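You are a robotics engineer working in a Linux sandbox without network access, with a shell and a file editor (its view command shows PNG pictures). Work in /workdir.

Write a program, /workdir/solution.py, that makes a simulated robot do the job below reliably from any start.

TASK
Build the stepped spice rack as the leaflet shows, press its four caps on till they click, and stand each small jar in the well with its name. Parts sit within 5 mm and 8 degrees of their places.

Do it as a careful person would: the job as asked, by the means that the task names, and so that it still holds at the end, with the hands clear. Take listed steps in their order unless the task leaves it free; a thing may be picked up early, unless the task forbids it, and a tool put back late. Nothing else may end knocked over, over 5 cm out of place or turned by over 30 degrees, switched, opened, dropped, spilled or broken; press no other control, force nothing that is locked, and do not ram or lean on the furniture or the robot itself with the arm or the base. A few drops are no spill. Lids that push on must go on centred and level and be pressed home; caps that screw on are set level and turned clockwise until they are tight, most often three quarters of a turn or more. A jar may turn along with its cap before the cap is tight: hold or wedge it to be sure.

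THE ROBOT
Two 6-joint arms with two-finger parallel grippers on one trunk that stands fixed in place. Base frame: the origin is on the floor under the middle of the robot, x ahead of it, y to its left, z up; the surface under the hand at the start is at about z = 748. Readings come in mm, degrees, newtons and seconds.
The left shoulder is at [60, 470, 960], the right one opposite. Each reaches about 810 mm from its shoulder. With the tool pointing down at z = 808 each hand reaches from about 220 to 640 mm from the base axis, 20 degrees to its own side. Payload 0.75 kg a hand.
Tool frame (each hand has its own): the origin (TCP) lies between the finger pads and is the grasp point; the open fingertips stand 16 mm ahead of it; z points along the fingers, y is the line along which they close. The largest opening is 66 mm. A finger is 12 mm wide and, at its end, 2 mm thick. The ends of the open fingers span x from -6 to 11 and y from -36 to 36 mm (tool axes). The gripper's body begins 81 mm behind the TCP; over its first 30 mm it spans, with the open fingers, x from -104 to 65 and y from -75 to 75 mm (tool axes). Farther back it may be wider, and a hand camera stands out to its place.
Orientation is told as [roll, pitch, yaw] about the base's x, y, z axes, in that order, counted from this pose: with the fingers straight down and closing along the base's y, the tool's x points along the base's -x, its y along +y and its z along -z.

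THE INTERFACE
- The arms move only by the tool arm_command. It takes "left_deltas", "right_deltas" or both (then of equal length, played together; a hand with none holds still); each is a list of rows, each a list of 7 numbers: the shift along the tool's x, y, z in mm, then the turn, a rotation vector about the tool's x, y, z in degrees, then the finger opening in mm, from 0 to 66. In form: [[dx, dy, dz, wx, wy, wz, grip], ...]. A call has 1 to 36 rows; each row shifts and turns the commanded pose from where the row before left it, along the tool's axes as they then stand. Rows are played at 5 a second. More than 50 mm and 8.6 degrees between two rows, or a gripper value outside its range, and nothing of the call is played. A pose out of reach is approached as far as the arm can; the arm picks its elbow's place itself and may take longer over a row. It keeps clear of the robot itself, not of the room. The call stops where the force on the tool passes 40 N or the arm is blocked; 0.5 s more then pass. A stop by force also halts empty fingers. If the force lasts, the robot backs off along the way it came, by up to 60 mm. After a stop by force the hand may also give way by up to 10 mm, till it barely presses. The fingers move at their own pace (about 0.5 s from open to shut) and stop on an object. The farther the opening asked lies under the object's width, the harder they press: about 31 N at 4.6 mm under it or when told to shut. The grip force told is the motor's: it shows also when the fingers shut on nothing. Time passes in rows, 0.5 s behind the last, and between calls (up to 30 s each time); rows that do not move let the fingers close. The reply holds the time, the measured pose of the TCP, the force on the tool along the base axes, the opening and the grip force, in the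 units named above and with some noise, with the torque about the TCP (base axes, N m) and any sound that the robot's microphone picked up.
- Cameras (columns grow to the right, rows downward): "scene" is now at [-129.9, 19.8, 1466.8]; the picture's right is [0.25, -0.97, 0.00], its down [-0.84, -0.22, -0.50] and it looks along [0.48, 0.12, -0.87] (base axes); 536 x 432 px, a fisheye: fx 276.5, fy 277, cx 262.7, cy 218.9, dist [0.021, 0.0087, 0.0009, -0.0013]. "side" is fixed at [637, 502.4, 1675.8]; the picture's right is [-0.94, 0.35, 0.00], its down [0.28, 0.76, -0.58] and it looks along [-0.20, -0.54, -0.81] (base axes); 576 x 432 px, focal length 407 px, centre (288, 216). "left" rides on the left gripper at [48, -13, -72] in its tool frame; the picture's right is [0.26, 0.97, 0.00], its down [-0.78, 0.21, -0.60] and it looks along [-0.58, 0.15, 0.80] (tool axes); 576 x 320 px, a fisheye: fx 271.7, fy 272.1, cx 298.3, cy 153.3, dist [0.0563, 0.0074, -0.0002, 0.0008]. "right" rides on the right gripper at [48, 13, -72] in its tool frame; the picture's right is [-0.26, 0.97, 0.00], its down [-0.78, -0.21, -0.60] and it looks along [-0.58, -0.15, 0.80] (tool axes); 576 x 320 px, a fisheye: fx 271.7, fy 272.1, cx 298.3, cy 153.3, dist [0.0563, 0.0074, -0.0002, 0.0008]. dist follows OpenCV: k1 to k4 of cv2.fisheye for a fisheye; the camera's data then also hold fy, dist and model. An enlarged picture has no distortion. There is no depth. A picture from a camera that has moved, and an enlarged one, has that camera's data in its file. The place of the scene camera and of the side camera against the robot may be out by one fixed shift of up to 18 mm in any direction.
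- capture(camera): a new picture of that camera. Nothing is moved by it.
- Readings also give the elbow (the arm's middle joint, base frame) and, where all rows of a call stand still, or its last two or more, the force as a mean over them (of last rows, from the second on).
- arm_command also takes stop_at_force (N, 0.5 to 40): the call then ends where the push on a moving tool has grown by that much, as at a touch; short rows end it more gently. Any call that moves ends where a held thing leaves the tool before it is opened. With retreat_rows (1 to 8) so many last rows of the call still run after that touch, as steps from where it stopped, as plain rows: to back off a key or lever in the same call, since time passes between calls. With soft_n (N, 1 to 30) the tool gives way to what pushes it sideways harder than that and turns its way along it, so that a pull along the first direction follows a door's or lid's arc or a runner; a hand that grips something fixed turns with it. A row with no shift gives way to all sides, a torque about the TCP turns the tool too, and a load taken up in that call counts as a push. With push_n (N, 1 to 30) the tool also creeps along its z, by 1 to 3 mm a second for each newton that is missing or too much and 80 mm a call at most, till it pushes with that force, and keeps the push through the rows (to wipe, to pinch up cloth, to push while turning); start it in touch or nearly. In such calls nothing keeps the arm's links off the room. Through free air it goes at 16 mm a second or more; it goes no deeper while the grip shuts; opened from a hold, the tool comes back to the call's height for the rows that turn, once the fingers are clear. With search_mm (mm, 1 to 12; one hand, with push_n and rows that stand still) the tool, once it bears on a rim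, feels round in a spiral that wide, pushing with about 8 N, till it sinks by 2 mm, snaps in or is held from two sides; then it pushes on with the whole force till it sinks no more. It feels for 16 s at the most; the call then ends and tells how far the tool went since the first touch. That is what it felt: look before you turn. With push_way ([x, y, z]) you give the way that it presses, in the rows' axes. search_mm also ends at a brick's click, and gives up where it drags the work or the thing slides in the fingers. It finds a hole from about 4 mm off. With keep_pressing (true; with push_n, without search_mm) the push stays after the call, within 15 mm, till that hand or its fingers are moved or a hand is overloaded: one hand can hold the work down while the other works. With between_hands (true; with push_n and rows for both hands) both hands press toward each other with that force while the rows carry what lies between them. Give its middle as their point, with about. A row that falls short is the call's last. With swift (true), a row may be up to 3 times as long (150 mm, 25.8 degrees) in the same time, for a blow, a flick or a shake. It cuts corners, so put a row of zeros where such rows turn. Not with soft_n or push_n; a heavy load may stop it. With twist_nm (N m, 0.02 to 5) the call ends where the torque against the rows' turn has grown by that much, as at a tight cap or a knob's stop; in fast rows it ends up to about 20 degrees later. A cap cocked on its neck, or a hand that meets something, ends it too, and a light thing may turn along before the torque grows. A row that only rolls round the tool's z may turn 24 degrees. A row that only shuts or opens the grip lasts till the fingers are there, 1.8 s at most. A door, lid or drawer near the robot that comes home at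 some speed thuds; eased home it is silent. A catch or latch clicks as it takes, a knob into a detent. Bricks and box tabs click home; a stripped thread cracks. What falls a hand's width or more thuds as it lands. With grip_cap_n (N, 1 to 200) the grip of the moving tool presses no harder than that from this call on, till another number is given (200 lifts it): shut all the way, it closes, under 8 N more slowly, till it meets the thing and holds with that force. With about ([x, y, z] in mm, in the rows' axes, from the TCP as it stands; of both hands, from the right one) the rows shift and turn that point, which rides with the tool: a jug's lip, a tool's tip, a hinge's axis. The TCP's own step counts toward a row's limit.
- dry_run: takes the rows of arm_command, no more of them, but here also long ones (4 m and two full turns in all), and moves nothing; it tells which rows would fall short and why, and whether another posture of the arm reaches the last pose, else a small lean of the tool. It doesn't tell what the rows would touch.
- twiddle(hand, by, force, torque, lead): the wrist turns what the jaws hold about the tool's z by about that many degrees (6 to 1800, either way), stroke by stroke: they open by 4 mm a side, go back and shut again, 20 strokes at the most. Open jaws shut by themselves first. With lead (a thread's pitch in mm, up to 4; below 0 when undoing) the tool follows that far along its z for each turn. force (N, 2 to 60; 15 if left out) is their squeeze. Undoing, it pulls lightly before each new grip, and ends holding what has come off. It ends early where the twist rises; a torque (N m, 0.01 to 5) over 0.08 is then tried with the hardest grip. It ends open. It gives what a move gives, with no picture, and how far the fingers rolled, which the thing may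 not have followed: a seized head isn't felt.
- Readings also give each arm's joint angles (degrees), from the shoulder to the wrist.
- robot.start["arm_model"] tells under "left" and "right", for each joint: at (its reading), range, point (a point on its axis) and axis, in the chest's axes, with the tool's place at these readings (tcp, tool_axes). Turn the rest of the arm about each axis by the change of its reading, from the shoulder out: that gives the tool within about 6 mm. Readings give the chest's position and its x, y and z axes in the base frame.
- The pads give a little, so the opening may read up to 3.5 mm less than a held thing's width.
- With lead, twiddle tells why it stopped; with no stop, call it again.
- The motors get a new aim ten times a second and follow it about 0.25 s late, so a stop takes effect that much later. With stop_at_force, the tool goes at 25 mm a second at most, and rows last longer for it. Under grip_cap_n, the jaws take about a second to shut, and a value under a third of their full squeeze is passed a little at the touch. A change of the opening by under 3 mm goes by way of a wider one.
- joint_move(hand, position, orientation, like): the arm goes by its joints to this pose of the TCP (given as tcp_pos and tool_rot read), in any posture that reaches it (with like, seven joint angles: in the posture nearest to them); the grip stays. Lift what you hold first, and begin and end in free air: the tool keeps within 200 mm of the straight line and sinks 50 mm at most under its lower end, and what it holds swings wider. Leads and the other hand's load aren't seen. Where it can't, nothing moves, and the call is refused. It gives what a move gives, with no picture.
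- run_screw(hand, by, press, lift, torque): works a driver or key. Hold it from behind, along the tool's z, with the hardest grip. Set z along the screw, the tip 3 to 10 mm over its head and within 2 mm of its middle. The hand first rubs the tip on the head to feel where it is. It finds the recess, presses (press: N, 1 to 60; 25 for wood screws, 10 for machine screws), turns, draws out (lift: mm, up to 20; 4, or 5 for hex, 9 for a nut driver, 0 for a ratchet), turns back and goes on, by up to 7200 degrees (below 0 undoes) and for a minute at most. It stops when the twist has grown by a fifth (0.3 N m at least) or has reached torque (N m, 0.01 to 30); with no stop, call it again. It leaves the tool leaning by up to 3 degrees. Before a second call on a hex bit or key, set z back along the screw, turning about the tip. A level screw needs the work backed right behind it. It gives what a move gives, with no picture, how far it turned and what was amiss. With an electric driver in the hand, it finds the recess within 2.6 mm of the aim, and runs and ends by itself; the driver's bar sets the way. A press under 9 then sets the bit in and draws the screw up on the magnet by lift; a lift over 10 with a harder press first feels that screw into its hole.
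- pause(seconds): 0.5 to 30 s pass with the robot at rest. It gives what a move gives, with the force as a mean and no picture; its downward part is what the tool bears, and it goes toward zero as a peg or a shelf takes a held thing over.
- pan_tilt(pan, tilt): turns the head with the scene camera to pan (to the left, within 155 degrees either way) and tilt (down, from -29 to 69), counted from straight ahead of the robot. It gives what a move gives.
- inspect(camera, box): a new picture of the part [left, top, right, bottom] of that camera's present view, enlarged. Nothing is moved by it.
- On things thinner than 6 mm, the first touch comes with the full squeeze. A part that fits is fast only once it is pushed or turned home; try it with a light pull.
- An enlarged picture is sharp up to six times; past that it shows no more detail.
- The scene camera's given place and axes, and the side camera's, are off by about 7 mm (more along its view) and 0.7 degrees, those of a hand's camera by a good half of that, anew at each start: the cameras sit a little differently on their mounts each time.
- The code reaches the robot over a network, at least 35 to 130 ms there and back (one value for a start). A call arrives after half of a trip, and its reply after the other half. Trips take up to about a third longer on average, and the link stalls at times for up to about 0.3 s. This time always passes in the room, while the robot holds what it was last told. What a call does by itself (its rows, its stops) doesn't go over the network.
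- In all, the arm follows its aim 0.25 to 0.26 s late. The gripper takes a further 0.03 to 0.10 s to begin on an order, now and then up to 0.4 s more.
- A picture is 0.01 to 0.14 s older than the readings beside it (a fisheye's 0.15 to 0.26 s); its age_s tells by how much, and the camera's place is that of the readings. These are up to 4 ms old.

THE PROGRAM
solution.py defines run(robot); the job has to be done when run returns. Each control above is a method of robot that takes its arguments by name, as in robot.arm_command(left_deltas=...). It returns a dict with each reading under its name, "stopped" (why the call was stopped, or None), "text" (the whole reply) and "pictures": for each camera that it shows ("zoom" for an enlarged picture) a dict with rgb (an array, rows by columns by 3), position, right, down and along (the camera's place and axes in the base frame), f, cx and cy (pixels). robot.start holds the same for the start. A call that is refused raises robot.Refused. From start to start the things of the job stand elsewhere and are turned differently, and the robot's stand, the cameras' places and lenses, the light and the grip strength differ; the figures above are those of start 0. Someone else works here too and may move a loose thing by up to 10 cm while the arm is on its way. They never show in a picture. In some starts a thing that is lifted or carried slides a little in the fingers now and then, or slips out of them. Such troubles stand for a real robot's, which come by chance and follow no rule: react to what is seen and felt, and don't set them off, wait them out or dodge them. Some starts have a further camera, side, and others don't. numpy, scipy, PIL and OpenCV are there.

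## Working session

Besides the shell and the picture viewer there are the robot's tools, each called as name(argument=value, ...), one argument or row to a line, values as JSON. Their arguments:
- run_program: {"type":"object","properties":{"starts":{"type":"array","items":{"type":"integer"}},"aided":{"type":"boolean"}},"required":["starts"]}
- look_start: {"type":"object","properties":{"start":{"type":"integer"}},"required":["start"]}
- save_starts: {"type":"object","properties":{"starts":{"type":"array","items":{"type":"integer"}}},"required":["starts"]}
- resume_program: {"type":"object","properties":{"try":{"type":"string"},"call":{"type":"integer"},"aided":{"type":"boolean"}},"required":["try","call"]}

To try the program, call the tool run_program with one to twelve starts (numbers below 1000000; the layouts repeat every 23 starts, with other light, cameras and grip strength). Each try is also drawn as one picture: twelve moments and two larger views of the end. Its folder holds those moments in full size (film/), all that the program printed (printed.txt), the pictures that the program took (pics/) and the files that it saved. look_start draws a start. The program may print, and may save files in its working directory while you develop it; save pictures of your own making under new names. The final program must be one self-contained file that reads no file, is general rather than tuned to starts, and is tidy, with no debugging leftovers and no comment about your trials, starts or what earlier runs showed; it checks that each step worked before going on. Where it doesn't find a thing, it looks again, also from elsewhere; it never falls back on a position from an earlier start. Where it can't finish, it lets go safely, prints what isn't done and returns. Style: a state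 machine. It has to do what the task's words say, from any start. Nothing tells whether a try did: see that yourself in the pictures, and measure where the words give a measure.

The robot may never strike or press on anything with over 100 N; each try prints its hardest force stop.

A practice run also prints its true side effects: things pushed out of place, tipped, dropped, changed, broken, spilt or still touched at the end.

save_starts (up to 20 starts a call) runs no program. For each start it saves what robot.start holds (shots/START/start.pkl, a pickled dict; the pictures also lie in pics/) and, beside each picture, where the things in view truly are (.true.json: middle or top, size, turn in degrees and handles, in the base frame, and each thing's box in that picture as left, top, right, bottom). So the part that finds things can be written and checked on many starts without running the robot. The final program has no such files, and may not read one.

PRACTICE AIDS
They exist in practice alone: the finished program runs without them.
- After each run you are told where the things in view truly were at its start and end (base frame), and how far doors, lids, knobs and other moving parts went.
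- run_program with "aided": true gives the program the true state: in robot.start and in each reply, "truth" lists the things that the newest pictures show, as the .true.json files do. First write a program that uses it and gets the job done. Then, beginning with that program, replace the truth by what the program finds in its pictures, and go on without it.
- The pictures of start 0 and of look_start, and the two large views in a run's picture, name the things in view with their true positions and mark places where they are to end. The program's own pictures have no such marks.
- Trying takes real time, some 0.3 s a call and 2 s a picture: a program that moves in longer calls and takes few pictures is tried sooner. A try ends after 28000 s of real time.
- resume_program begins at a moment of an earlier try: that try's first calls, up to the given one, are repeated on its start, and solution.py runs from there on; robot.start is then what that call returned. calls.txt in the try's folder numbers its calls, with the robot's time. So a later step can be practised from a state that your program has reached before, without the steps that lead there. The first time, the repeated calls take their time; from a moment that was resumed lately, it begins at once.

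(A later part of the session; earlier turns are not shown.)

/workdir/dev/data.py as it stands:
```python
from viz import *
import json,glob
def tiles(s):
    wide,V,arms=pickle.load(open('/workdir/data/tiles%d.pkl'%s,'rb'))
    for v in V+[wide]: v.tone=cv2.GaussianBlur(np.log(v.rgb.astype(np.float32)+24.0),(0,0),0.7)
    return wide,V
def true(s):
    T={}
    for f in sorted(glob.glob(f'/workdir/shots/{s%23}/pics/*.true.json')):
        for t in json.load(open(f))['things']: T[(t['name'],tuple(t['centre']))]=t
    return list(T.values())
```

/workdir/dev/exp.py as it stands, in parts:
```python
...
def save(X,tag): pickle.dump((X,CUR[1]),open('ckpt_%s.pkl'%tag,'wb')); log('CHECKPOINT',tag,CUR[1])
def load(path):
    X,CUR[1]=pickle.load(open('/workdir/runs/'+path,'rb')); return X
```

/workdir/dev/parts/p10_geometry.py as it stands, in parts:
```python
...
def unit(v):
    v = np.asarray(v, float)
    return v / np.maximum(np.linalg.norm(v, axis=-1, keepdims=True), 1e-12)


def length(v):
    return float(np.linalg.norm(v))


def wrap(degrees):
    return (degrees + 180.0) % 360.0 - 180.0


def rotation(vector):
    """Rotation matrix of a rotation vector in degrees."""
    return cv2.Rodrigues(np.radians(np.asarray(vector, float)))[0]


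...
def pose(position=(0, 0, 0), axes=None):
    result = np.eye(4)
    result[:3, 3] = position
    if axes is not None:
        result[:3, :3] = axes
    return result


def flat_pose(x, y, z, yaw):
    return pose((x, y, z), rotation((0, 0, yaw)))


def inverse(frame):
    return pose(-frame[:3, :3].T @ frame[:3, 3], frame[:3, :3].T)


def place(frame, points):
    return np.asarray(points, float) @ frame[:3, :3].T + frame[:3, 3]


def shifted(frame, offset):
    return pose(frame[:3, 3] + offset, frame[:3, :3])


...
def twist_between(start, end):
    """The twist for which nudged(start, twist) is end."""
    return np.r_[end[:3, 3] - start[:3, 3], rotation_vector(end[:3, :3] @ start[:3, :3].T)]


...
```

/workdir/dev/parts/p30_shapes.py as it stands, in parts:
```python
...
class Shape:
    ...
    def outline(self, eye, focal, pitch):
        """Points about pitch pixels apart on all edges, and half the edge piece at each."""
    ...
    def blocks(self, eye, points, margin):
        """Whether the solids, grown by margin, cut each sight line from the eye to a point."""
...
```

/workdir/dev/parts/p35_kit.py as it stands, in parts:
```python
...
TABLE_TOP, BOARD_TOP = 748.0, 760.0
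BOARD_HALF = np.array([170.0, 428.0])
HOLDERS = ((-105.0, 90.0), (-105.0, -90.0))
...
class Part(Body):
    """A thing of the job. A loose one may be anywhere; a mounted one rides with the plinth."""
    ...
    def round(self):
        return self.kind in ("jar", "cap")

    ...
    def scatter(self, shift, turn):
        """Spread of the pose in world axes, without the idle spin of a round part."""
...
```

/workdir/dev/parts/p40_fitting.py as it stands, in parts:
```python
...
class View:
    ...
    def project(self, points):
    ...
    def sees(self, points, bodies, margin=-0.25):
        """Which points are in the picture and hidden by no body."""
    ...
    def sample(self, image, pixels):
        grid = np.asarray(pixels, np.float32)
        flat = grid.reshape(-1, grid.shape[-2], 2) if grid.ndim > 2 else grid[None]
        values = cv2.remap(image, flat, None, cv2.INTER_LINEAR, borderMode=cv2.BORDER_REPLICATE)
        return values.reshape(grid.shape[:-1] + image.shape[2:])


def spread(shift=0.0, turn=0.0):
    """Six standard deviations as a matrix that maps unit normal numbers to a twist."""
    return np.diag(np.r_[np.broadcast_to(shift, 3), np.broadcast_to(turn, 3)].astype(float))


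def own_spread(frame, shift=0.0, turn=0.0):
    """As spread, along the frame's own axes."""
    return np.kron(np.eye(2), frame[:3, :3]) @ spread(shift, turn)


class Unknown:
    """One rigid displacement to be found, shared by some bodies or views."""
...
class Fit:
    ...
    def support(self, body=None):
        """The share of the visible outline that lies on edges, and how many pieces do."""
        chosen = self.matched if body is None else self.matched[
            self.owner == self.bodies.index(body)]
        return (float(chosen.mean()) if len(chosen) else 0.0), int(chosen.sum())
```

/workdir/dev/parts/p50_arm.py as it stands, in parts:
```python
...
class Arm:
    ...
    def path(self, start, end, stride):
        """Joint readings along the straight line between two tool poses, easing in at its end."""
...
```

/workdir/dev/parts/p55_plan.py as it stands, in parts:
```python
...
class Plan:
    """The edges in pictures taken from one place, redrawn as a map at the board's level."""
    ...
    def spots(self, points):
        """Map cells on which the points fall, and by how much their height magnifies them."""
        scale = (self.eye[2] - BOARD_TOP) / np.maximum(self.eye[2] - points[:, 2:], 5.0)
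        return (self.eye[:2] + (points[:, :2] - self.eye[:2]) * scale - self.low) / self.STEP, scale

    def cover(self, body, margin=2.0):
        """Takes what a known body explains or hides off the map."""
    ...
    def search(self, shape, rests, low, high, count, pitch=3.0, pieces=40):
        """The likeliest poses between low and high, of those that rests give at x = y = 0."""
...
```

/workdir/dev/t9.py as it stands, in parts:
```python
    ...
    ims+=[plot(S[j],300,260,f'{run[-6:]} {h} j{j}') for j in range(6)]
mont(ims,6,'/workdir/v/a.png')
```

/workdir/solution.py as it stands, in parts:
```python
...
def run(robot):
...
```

View /workdir/v/a.jpg

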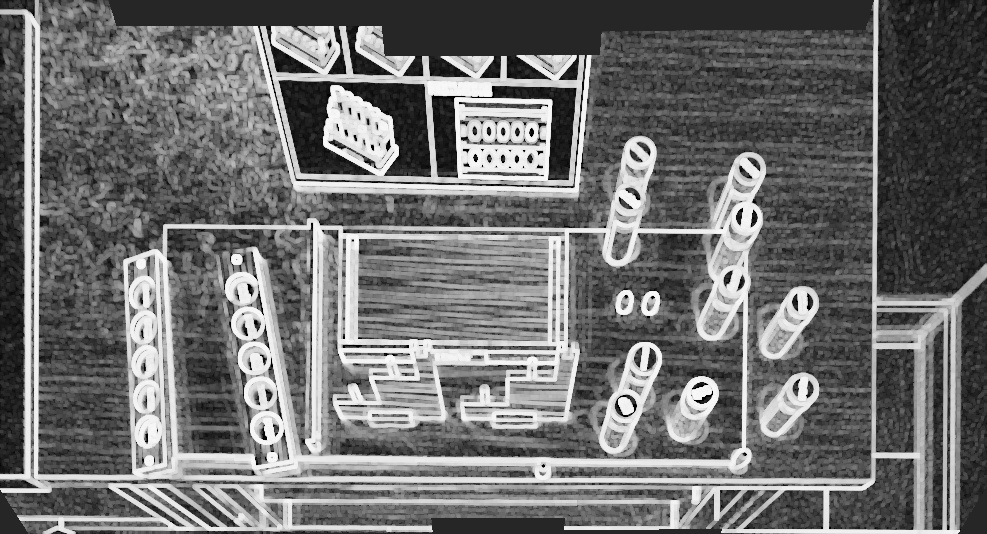

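```bash
cd /workdir/dev; cat >> data.py <<'E'
KINDS=('plinth','side','shelf','rail','jar')
def true_parts(s):
    P=[]
    for t in true(s):
        n=t['name'];x,y,z=t['centre']
        k=[k for k in KINDS if k in n][0]
        p=Part(k,flat_pose(x,y,z-35 if k=='jar' else 760,t['yaw']+90),n); p.t=t; P.append(p)
    return P
def fixed(s):
    import os
    wide,V=tiles(s); f='/workdir/data/corr%d.npy'%s
    if not os.path.exists(f):
        P=[p for p in true_parts(s) if not p.t['tilt']]
        U=Unknown(V,spread(12,.7)); F=Fit(V,P,[U]).run(3000)
        Us=[Unknown(p,p.scatter((.5,.5,0),(0,0,.4))) for p in P]; F=Fit(V,P,[Unknown(V,spread(2,.2))]+Us).run(0)
        print(s,F.support(),twist_between(V[0].told,V[0].frame))
        np.save(f,V[0].frame@inverse(V[0].told))
    C=np.load(f)
    for v in V+[wide]: v.frame=C@v.told
    return wide,V
def mosaic(V,origin,ex,ey,rx,ry,res):
    xs=np.arange(rx[0],rx[1],res);ys=np.arange(ry[1],ry[0],-res)
    P=np.array(origin)+xs[None,:,None]*np.array(ex)+ys[:,None,None]*np.array(ey)
    im=np.zeros(P.shape[:2]+(3,),np.uint8); best=np.zeros(im.shape[:2])
    for v in V:
        px=v.project(P); m=np.minimum(px,v.width-1-px).min(-1); k=m>best
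        im[k]=v.sample(v.rgb,px)[k]; best[k]=m[k]
    return im[:,:,::-1].copy()
E
cat > t18.py <<'E'
from data import *
for s in range(23):
    wide,V=fixed(s)
    S=[p for p in true_parts(s) if p.kind=='side']
    c=(S[0].position+S[1].position)/2; yaw=wrap(S[0].t['yaw']-180); F=flat_pose(*c,yaw)@pose((105,0,0))
    out=[]
    for ax,v,rng in ((0,170,(-420,420)),(0,-170,(-420,420)),(1,428,(-160,160)),(1,-428,(-160,160))):
        ex,ey=(F[:3,0],F[:3,1]) if ax==0 else (F[:3,1],F[:3,0])
        im=np.log(mosaic(V,F[:3,3],ex,ey,(v-25,v+25),rng,.5).astype(float)+24).mean(2)
        g=np.abs(np.median(np.gradient(im,axis=1),axis=0)); out.append(v-25+.5*g.argmax())
    print(s,out)
E
python3 t18.py
```

```text
0 (0.8688, 2172) [15.96  1.76 -6.74  0.24  0.19 -0.75]
0 [np.float64(192.0), np.float64(-170.0), np.float64(429.5), np.float64(-429.0)]
1 (0.880443388756928, 2224) [ -4.33  11.2  -14.09   0.29  -0.03  -0.07]
1 [np.float64(167.0), np.float64(-170.5), np.float64(430.0), np.float64(-428.5)]
2 (0.8803339517625232, 1898) [ -4.1   -3.25 -10.41  -0.57   0.25   0.64]
2 [np.float64(167.5), np.float64(-174.5), np.float64(415.0), np.float64(-429.0)]
3 (0.9036085022244191, 1828) [ 22.59   0.63 -14.36   0.01   0.4   -0.44]
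3 [np.float64(170.5), np.float64(-174.5), np.float64(429.5), np.float64(-429.0)]
4 (0.9306078536847767, 1730) [ 23.87   0.32 -18.66   0.02   0.55   0.18]
4 [np.float64(169.5), np.float64(-171.5), np.float64(428.5), np.float64(-429.5)]
5 (0.8873403019744484, 2292) [3.96 7.03 6.54 0.4  0.24 0.39]
5 [np.float64(158.0), np.float64(-174.5), np.float64(429.5), np.float64(-429.5)]
6 (0.9119193689745837, 2081) [ -5.32  -7.87 -11.42   0.02  -0.66   0.38]
6 [np.float64(169.0), np.float64(-174.0), np.float64(420.0), np.float64(-429.5)]
7 (0.9005389514943655, 1838) [10.11  1.48 -9.43  0.45  0.35 -0.  ]
7 [np.float64(169.5), np.float64(-174.5), np.float64(429.0), np.float64(-429.0)]
8 (0.8988850442137639, 2338) [16.56  5.82 -4.44 -0.37  0.11  0.09]
8 [np.float64(169.5), np.float64(-174.5), np.float64(429.0), np.float64(-429.5)]
9 (0.864818763326226, 2028) [-10.66  -5.51   3.52   0.45   0.77   0.84]
9 [np.float64(167.0), np.float64(-169.0), np.float64(430.5), np.float64(-429.0)]
10 (0.9345011424219345, 2454) [  6.41 -10.97  -6.94   0.11   0.02  -0.33]
10 [np.float64(169.0), np.float64(-170.0), np.float64(429.0), np.float64(-429.5)]
11 (0.9220468675274988, 1928) [ 10.14  11.55 -10.81  -0.04   0.08   0.21]
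11 [np.float64(169.0), np.float64(-173.0), np.float64(418.0), np.float64(-429.5)]
12 (0.9134132199458833, 2363) [  2.11   5.89 -10.03   0.24   0.27  -0.12]
12 [np.float64(169.5), np.float64(-175.0), np.float64(428.5), np.float64(-429.0)]
13 (0.9344670261302365, 2253) [ -0.49 -12.95   7.7   -0.22   0.17  -0.01]
13 [np.float64(169.0), np.float64(-174.0), np.float64(429.5), np.float64(-429.0)]
14 (0.9075975359342916, 2210) [ 19.19  -2.26 -11.97  -0.12   0.34  -0.64]
14 [np.float64(167.5), np.float64(-171.5), np.float64(427.5), np.float64(-428.5)]
15 (0.9295607439651761, 2349) [ -4.62  -4.33 -14.08   0.08   0.93  -0.28]
15 [np.float64(169.0), np.float64(-170.0), np.float64(429.0), np.float64(-429.5)]
16 (0.9003103180760279, 2321) [  8.78   3.03 -10.61   0.79  -0.12   0.63]
16 [np.float64(194.5), np.float64(-175.0), np.float64(428.5), np.float64(-429.0)]
17 (0.9300215982721383, 2153) [-12.14  11.49   0.46   0.18  -0.6    0.73]
17 [np.float64(169.0), np.float64(-173.5), np.float64(429.5), np.float64(-429.0)]
18 (0.902992277992278, 1871) [-23.69   6.34   3.64  -0.17   0.28   0.08]
18 [np.float64(170.0), np.float64(-174.0), np.float64(429.0), np.float64(-429.5)]
19 (0.9052890528905289, 2208) [  6.55 -10.44  -4.66  -0.14   0.09  -0.17]
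19 [np.float64(155.5), np.float64(-171.0), np.float64(411.5), np.float64(-428.5)]
20 (0.875050709939148, 2157) [  7.47 -13.31  -7.3   -0.47  -0.4    0.01]
20 [np.float64(169.0), np.float64(-170.0), np.float64(439.5), np.float64(-429.0)]
21 (0.8950332821300563, 1748) [-11.55  -5.43   1.64   0.23   0.13   0.18]
21 [np.float64(169.5), np.float64(-170.5), np.float64(428.0), np.float64(-429.5)]
22 (0.9135323768902676, 2356) [19.36 10.46 -1.22  0.36  0.03  0.56]
22 [np.float64(169.5), np.float64(-174.5), np.float64(429.5), np.float64(-429.5)]
```

```bash
cd /workdir/dev; sed -i 's/BOARD_HALF = np.array(\[170.0, 428.0\])/BOARD_HALF = np.array([169.7, 429.5])/' parts/p35_kit.py; cat > t19.py <<'E'
from data import *
N="salt paprika dill turmeric pepper cinnamon poppy curry sumac rose".split()
img=np.zeros((23*24,30*40,3),np.uint8); D={}
def col(V,pts,P):
    best=None
    for v in V:
        k=v.sees(pts,P,-1.0)
        if k.sum()>3:
            c=np.median(v.sample(v.rgb,v.project(pts[k])),0)
            if best is None or k.sum()>best[0]: best=(k.sum(),c)
    return best[1] if best else np.zeros(3)
a=np.arange(40)*2.4; r=np.sqrt((np.arange(40)+.5)/40); disc=np.c_[r*np.cos(a),r*np.sin(a),0*a]
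for s in range(23):
    wide,V=fixed(s); P=true_parts(s); Q=[p for p in P if not p.t['tilt']]
    for p in P:
        if p.kind=='jar':
            i=N.index(p.name.split()[1])
            if not p.t['tilt']:
                c=col(V,place(p.frame,disc*16+(0,0,70)),Q); img[s*24:s*24+23,i*40:i*40+39]=c; D[s,i,'lid']=c
                e=unit((wide.position-p.position)*(1,1,0)); t=np.cross(UP,e)
                pts=np.array([p.position+19*(e*np.cos(u)+t*np.sin(u))+UP*z for u in(-.6,-.3,0,.3,.6) for z in(8,16,24,32,40)])
                c=col(V,pts,Q); img[s*24:s*24+23,400+i*40:400+i*40+39]=c; D[s,i,'body']=c
            else:
                pts=np.array(p.t['centre'])+disc*9+(0,0,18)
                c=col(V,pts,Q); img[s*24+6:s*24+17,400+i*40:400+i*40+39]=c; D[s,i,'lying']=c
        if p.kind=='shelf':
            for w in range(5):
                i=w+(5 if 'dark' in p.name else 0)
                c=col(V,place(p.frame,disc*12+(0,(2-w)*51,14))+(3,0,0),[]); img[s*24:s*24+23,800+i*40:800+i*40+39]=c; D[s,i,'well']=c
cv2.imwrite('/workdir/v/a.png',img[:,:,::-1]); pickle.dump(D,open('/workdir/data/colours.pkl','wb'))
for k in('lid','body','lying','well'):
    print(k)
    for i in range(10):
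        c=np.array([v for (s,j,kk),v in D.items() if j==i and kk==k and v.any()])
        if len(c): print('  ',N[i],np.median(c,0),c.min(0),c.max(0))
E
python3 t19.py
```

```text
lid
   salt [203. 199. 209.] [147. 142. 139.] [255. 255. 255.]
   paprika [134.   37.5  31.5] [100.  25.  17.] [220.5  64.5  53.5]
   dill [ 80. 113.  53.] [55. 77. 35.] [134.  197.   94.5]
   turmeric [195.75 160.25  31.5 ] [149. 116.  14.] [255.  254.  138.5]
   pepper [39.  36.  36.5] [25.  23.  21.5] [65.  62.  61.5]
   cinnamon [91. 54. 35.] [62.  35.5 20. ] [158.  87.  62.]
   poppy [ 65.  91. 129.] [41. 56. 81.] [106. 145. 219.]
   curry [183.5 100.   29. ] [126.  63.  15.] [254.  165.   72.5]
   sumac [85.5 42.  75. ] [63. 26. 53.] [153.  63. 139.]
   rose [205. 133. 152.] [132.  85.  97.] [244. 177. 217.]
body
   salt [73. 69. 62.] [59. 47. 38.] [107. 105.  99.]
   paprika [57.  19.5 15.5] [37. 13. 10.] [93. 36. 30.]
   dill [30. 40. 20.] [21. 29. 15.] [47. 61. 33.]
   turmeric [78. 58. 16.] [54. 41.  9.] [111.  83.  26.]
   pepper [21. 20. 17.] [9. 9. 9.] [30. 26. 26.]
   cinnamon [40. 26. 16.] [28. 17. 11.] [63. 37. 25.]
   poppy [30.  36.5 41.5] [19. 25. 31.] [51. 55. 67.]
   curry [77.5 42.5 16. ] [53. 28. 10.] [114.  64.  34.]
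   sumac [36. 19. 28.] [27. 13. 19.] [58. 33. 56.]
   rose [74. 47. 48.] [59. 36. 38.] [125.  80.  81.]
lying
   salt [137.5 138.  134.5] [137.5 138.  134.5] [137.5 138.  134.5]
   paprika [108.  48.  43.] [108.  48.  43.] [108.  48.  43.]
   dill [54.5  72.25 44.75] [40. 52. 30.] [64. 88. 54.]
   turmeric [99.5 75.5 27. ] [99.5 75.5 27. ] [99.5 75.5 27. ]
   pepper [48.5  46.75 47.25] [40. 40. 39.] [57.  53.5 55.5]
   cinnamon [77.  57.5 47. ] [56.5 39.  32.5] [91.5 69.  59. ]
   poppy [52.  64.5 86.5] [45. 56. 80.] [59. 73. 93.]
   curry [112.5  62.   33. ] [112.5  62.   33. ] [112.5  62.   33. ]
   rose [104.5  69.   75. ] [91.5 60.  68. ] [136.  90. 103.]
well
   salt [200.  202.5 214.5] [143.5 142.5 147. ] [246.  247.5 251. ]
   paprika [180.   80.5  89. ] [125.5  37.   32. ] [230.  141.5 143. ]
   dill [113.5 141.  105.5] [60.5 84.  43. ] [170.  198.5 157.5]
   turmeric [189. 169. 103.] [138.5 111.   33. ] [244.5 225.  153. ]
   pepper [ 99.5 103.  116. ] [39.5 39.  41.5] [147. 147. 158.]
   cinnamon [122.5  90.   86.5] [39.5 27.5 22.5] [204.5 181.  182.5]
   poppy [ 98.  116.5 171. ] [33.  43.5 66.5] [185.5 199.5 242. ]
   curry [171.5 121.5  92. ] [93.5 53.5 20.5] [241.5 194.  170. ]
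   sumac [128.  91. 137.] [54.5 29.5 52.5] [196. 161. 197.]
   rose [166.  122.5 156. ] [70.  50.  59.5] [239. 184. 218.]
```

View /workdir/v/a.png

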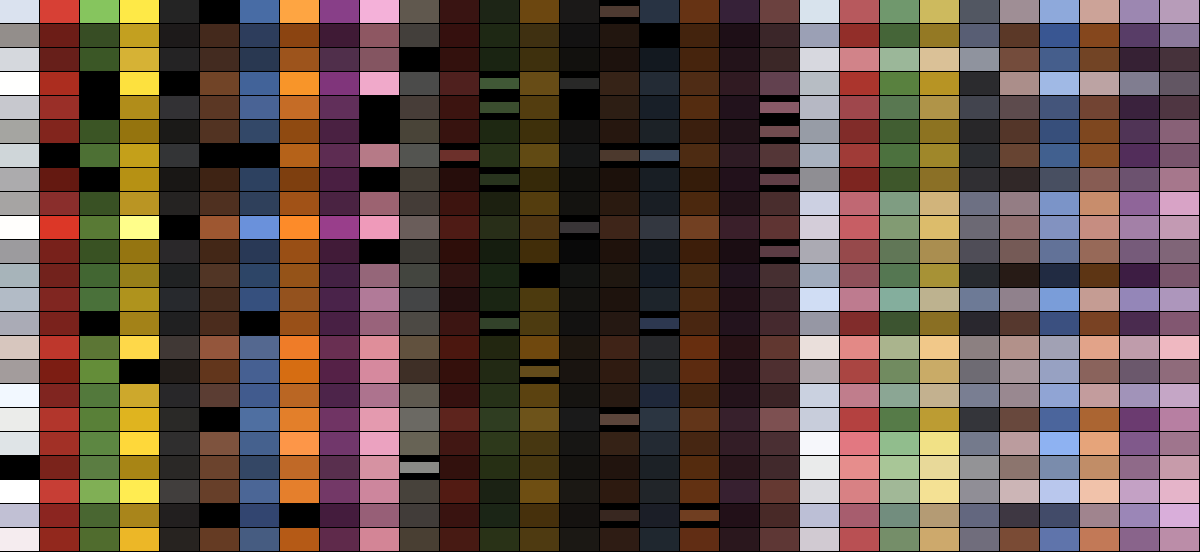

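```bash
cd /workdir/dev; cat > parts/p57_finder.py <<'E'
# ----------------------------------------------------------------------------------------------
# Finding and naming the parts
# ----------------------------------------------------------------------------------------------

BENCH_LOW, BENCH_HIGH = np.array([200.0, -680.0]), np.array([850.0, 680.0])
PALETTE = {"salt": (203, 199, 209), "paprika": (134, 37, 31), "dill": (80, 113, 53),
           "turmeric": (196, 160, 31), "pepper": (39, 36, 36), "cinnamon": (91, 54, 35),
           "poppy": (65, 91, 129), "curry": (183, 100, 29), "sumac": (85, 42, 75),
           "rose": (205, 133, 152)}
WELLS = {"light shelf": ("salt", "paprika", "dill", "turmeric", "pepper"),
         "dark shelf": ("cinnamon", "poppy", "curry", "sumac", "rose")}
STOCK = {"plinth": 1, "leaflet": 1, "side": 2, "shelf": 2, "rail": 1, "jar": 10, "cap": 4}


def disc(radius, count=40):
    """Points spread evenly over a disc in the x-y plane."""
    number = np.arange(count) + 0.5
    return radius * np.sqrt(number / count)[:, None] * np.c_[np.cos(2.4 * number),
                                                             np.sin(2.4 * number), 0.0 * number]


def colour_at(views, points, bodies):
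    """The median colour of the points in the view that sees most of them, or None."""
    seen, view = max(((v.sees(points, bodies, -1.0), v) for v in views), key=lambda s: s[0].sum())
    if seen.sum() < 4:
        return None
    return np.median(view.sample(view.rgb, view.project(points[seen])), axis=0)


def colour_gap(colour, expected):
    """Squared difference of hue and, more leniently, of brightness; about 1 for a fair match."""
    gap = np.log((np.asarray(colour) + 12.0) / (np.asarray(expected) + 12.0))
    return ((gap - gap.mean()) ** 2).sum() / 0.15**2 + gap.mean() ** 2 / 0.45**2


def resting_poses(kind):
    """The ways in which a part may rest at x = y = 0 on the board."""
    def turned(rest, first, last, step):
        return [flat_pose(0, 0, BOARD_TOP, yaw) @ rest for yaw in np.arange(first, last, step)]

    def on_side(radius, height):
        return pose((-height / 2, 0, radius), rotation((0, 90, 0)))

    upright = np.eye(4)
    if kind == "shelf":
        return [rest for roll in (-9, 0, 9)
                for rest in turned(pose((0, 0, -abs(roll) / 3), rotation((0, roll, 0))), 0, 180, 2)]
    if kind == "rail":
        return turned(upright, 0, 180, 1.5)
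    if kind == "jar":
        return turned(upright, 0, 1, 1) + turned(on_side(JAR_RADIUS, JAR_HEIGHT), 0, 360, 7.5)
    if kind == "cap":
        return turned(upright, 0, 1, 1) + turned(on_side(CAP_RADIUS, CAP_HEIGHT), 0, 360, 30)
    if kind == "side":
        return turned(upright, 0, 360, 4)
    return turned(upright, -30, 30, 1.5)


def level_under(board, point):
    """Height of the board or the table at a point."""
    inside = (np.abs(place(inverse(board.frame), point)[..., :2]) < BOARD_HALF).all(axis=-1)
    return np.where(inside, BOARD_TOP, TABLE_TOP)


def find_board(views):
    """Finds the work board and sets the views' camera right by it."""
    rests = [flat_pose(0, 0, BOARD_TOP + rise, yaw) for rise in range(-16, 33, 8)
             for yaw in np.arange(-8.0, 8.1, 0.5)]
    plan = Plan(views, BENCH_LOW, BENCH_HIGH)
    frame = plan.search(SHAPES["board"], rests, (330, -200), (680, 200), 1, pieces=80)[0][1]
    board = Part("board", shifted(frame, (0, 0, BOARD_TOP - frame[2, 3])))
    for view in views:
        view.frame = shifted(view.frame, (0, 0, BOARD_TOP - frame[2, 3]))
    unknowns = [Unknown(views, spread(8.0, 0.7)), Unknown(board, spread((3, 3, 0), (0, 0, 0.5)))]
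    return board if Fit(views, [board], unknowns).run().support()[0] > 0.4 else None


class Finder:
    """Looks for parts that are not yet known, in pictures taken from one place."""

    def __init__(self, views, known, low=BENCH_LOW, high=BENCH_HIGH):
        self.views, self.known, self.low, self.high = views, list(known), low, high
        self.board = next(part for part in known if part.kind == "board")
        self.plan = Plan(views, np.subtract(low, 60.0), np.add(high, 120.0))
        for part in known:
            if part is not self.board:
                self.plan.cover(part)

    def seeing(self, part):
        corners = place(part.frame, np.vstack(part.shape.corners()))
        return [view for view in self.views if view.inside(view.project(corners), -20.0).any()]

    def settle(self, part):
        """Fits a part's pose to the pictures; tells how well the outline is borne out."""
        shift, turn = (2.5, 2.5, 0.5), (0.0, 0.0, 1.2)
        if part.kind == "shelf":
            part_scatter = own_spread(part.frame, (3.0, 3.0, 3.0), (1.5, 5.0, 1.0))
        elif part.round:
            part_scatter = part.scatter(shift, (0.0, 0.0, 6.0))
        else:
            part_scatter = spread(shift, turn)
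        views = self.seeing(part)
        if not views:
            return 0.0
        near = [other for other in self.known if other is not part]
        fit = Fit(views, [part], [Unknown(part, part_scatter, part.middle)], near)
        share, count = fit.run(0 if part.round else 300).support()
        return share * count / (count + 3.0)

    def candidates(self, kind, count):
        """Fitted parts of a kind with their merit, the best first."""
        small = kind in ("jar", "cap")
        found = []
        for score, frame in self.plan.search(SHAPES[kind], resting_poses(kind), self.low, self.high,
                                         count, 3.0 if small else 4.0, 24 if small else 50):
            drop = (frame[:3, 3] - self.plan.eye) * (BOARD_TOP - TABLE_TOP) / (
                self.plan.eye[2] - BOARD_TOP)
            for offset, level in ((0.0, BOARD_TOP), (drop, TABLE_TOP)):
                part = Part(kind, shifted(frame, offset))
                if level in level_under(self.board, part.middle + disc(8.0, 8)):
                    part.score = score
                    found.append((self.settle(part), part))
        return sorted(found, key=lambda entry: -entry[0])
E
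cat > t20.py <<'E'
from data import *
import sys,time
def near(p,TP):
    c=[q for q in TP if q.kind==p.kind]
    if not c: return ''
    q=min(c,key=lambda q:length(p.middle-q.t['centre']))
    d=p.middle-q.t['centre']
    return '%.0f'%length(d) if length(d)<25 else 'X'
for s in map(int,sys.argv[1:]):
    wide,V=fixed(s); good=V[0].frame@inverse(V[0].told); TP=true_parts(s)
    for v in V: v.frame=v.told
    t0=time.time(); board=find_board(V); C=V[0].frame@inverse(V[0].told)
    D=good@inverse(C); print(s,'board',twist_between(board.frame,D@board.frame),'%.1f'%(time.time()-t0))
    for q in TP: q.t['centre']=place(inverse(D),q.t['centre'])
    F=Finder(V,[board])
    for kind,n in STOCK.items():
        t0=time.time(); c=F.candidates(kind,n*2+6); keep=[]
        for m,p in c:
            if all(length(p.middle-o.middle)>(12 if kind=='cap' else 25) for _,o in keep): keep.append((m,p))
        print('  ',kind,'%.1fs'%(time.time()-t0),' '.join('%.2f/%.2f:%s'%(m,p.score,near(p,TP)) for m,p in keep[:n+3]))
        for m,p in keep[:n]: F.known.append(p); F.plan.cover(p)
    im=mosaic(V,(0,0,760),(0,-1,0),(1,0,0),(-700,700),(200,900),1.0)
    for p in F.known:
        pts,h=p.shape.outline(place(inverse(p.frame),F.plan.eye),1000,3); pts=pts[~p.shape.blocks(place(inverse(p.frame),F.plan.eye),pts,-.25)]
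        sp=F.plan.spots(place(p.frame,pts))[0]*1.5+F.plan.low
        for x,y in sp: cv2.circle(im,(int(round(700-y)),int(round(900-x))),0,(0,255,0),-1)
    cv2.imwrite('/workdir/v/f%d.jpg'%s,im)
E
export OMP_NUM_THREADS=1 OPENBLAS_NUM_THREADS=1; (python3 t20.py 0 3 > /tmp/a.txt 2>&1 &  python3 t20.py 11 12 >/tmp/b.txt 2>&1; wait); cat /tmp/a.txt /tmp/b.txt
```

```text
0 board [13.17 -4.17 -0.5   0.06  0.12 -0.83] 9.2
   plinth 1.6s 0.85/0.88:1 0.63/0.76:X 0.58/0.64:X 0.43/0.64:X
   leaflet 1.6s 0.53/0.64: 0.46/0.58: 0.43/0.59: 0.42/0.61:
   side 4.2s 0.53/0.68:X 0.49/0.69:X 0.44/0.67:X 0.44/0.71:X 0.43/0.67:X
   shelf 15.6s 0.97/0.85:1 0.94/0.64:1 0.75/0.67:X 0.73/0.66:X 0.72/0.56:X
   rail 4.3s 0.94/0.66:X 0.91/0.65:X 0.76/0.65:X 0.73/0.67:X
   jar 3.1s 0.93/0.82:1 0.85/0.80:1 0.80/0.82:1 0.79/0.84:3 0.76/0.90:2 0.71/0.82:X 0.69/0.78:1 0.68/0.91:2 0.61/0.74:X 0.60/0.82:X 0.58/0.75:X 0.56/0.80:X 0.51/0.84:X
   cap 0.8s 0.78/0.83: 0.77/0.89: 0.77/0.90: 0.72/0.87: 0.72/0.87: 0.64/0.86: 0.60/0.87:
3 board [17.62 -4.51 -0.65 -0.02  0.39 -0.5 ] 5.3
   plinth 2.0s 0.92/0.91:1 0.61/0.66:X 0.52/0.65:X
   leaflet 1.4s 0.52/0.55: 0.42/0.57: 0.40/0.57: 0.35/0.57:
   side 4.2s 0.55/0.70:X 0.50/0.68:X 0.42/0.68:X 0.41/0.71:X 0.37/0.68:X
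   shelf 13.8s 0.50/0.54:X 0.44/0.52:X 0.37/0.54:X 0.35/0.52:X 0.34/0.53:X
   rail 3.5s 0.76/0.64:X 0.72/0.66:X 0.54/0.63:X 0.54/0.62:X
   jar 2.6s 0.93/0.92:1 0.87/0.92:1 0.82/0.87:2 0.79/0.76:2 0.76/0.84:0 0.73/0.86:4 0.72/0.90:3 0.63/0.92:1 0.60/0.87:X 0.58/0.71:X 0.50/0.74:X 0.46/0.76:X 0.43/0.71:X
   cap 0.7s 0.77/0.90: 0.74/0.84: 0.72/0.91: 0.69/0.92: 0.61/0.83: 0.51/0.86: 0.45/0.86:
11 board [ 7.58 13.9  -0.81 -0.13  0.09  0.18] 7.5
   plinth 1.8s 0.92/0.86:0 0.69/0.66:X
   leaflet 1.4s 0.40/0.56: 0.38/0.53: 0.28/0.52: 0.25/0.53:
   side 4.8s 0.66/0.63:X 0.58/0.65:X 0.55/0.67:X 0.47/0.64:X 0.45/0.66:X
   shelf 15.3s 0.99/0.87:11 0.97/0.75:1 0.80/0.56:X 0.79/0.69:X 0.75/0.66:X
   rail 4.0s 0.50/0.61:X 0.40/0.59:X 0.36/0.60:X 0.34/0.60:X
   jar 3.0s 0.88/0.88:0 0.86/0.90:0 0.83/0.91:1 0.83/0.75:0 0.82/0.89:1 0.79/0.80:1 0.72/0.80:1 0.57/0.78:X 0.57/0.75:X 0.55/0.72:X 0.50/0.81:X 0.45/0.77:X 0.44/0.74:X
   cap 0.9s 0.76/0.87: 0.72/0.88: 0.71/0.88: 0.62/0.87: 0.61/0.87: 0.58/0.93: 0.54/0.88:
12 board [-4.77  7.98 -1.04 -0.07  0.11  0.04] 6.8
   plinth 1.7s 0.95/0.88:1 0.68/0.70:X
   leaflet 1.4s 0.38/0.53: 0.36/0.53: 0.34/0.58: 0.34/0.54:
   side 4.2s 0.74/0.72:X 0.56/0.70:X 0.55/0.72:X 0.49/0.68:X 0.48/0.69:X
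   shelf 14.2s 0.98/0.55:2 0.40/0.55:X 0.38/0.56:X 0.35/0.54:X 0.34/0.55:X
   rail 3.4s 0.41/0.72:X 0.37/0.70:X 0.36/0.70:X 0.33/0.67:X
   jar 2.8s 0.90/0.90:1 0.83/0.78:1 0.80/0.77:1 0.77/0.94:1 0.59/0.76:X 0.57/0.87:X 0.52/0.72:X 0.52/0.73:X 0.52/0.75:X 0.48/0.79:X 0.46/0.75:X 0.44/0.70:X 0.39/0.70:X
   cap 0.8s 0.89/0.91: 0.74/0.85: 0.66/0.83: 0.65/0.94: 0.59/0.83: 0.59/0.83: 0.48/0.83:
```

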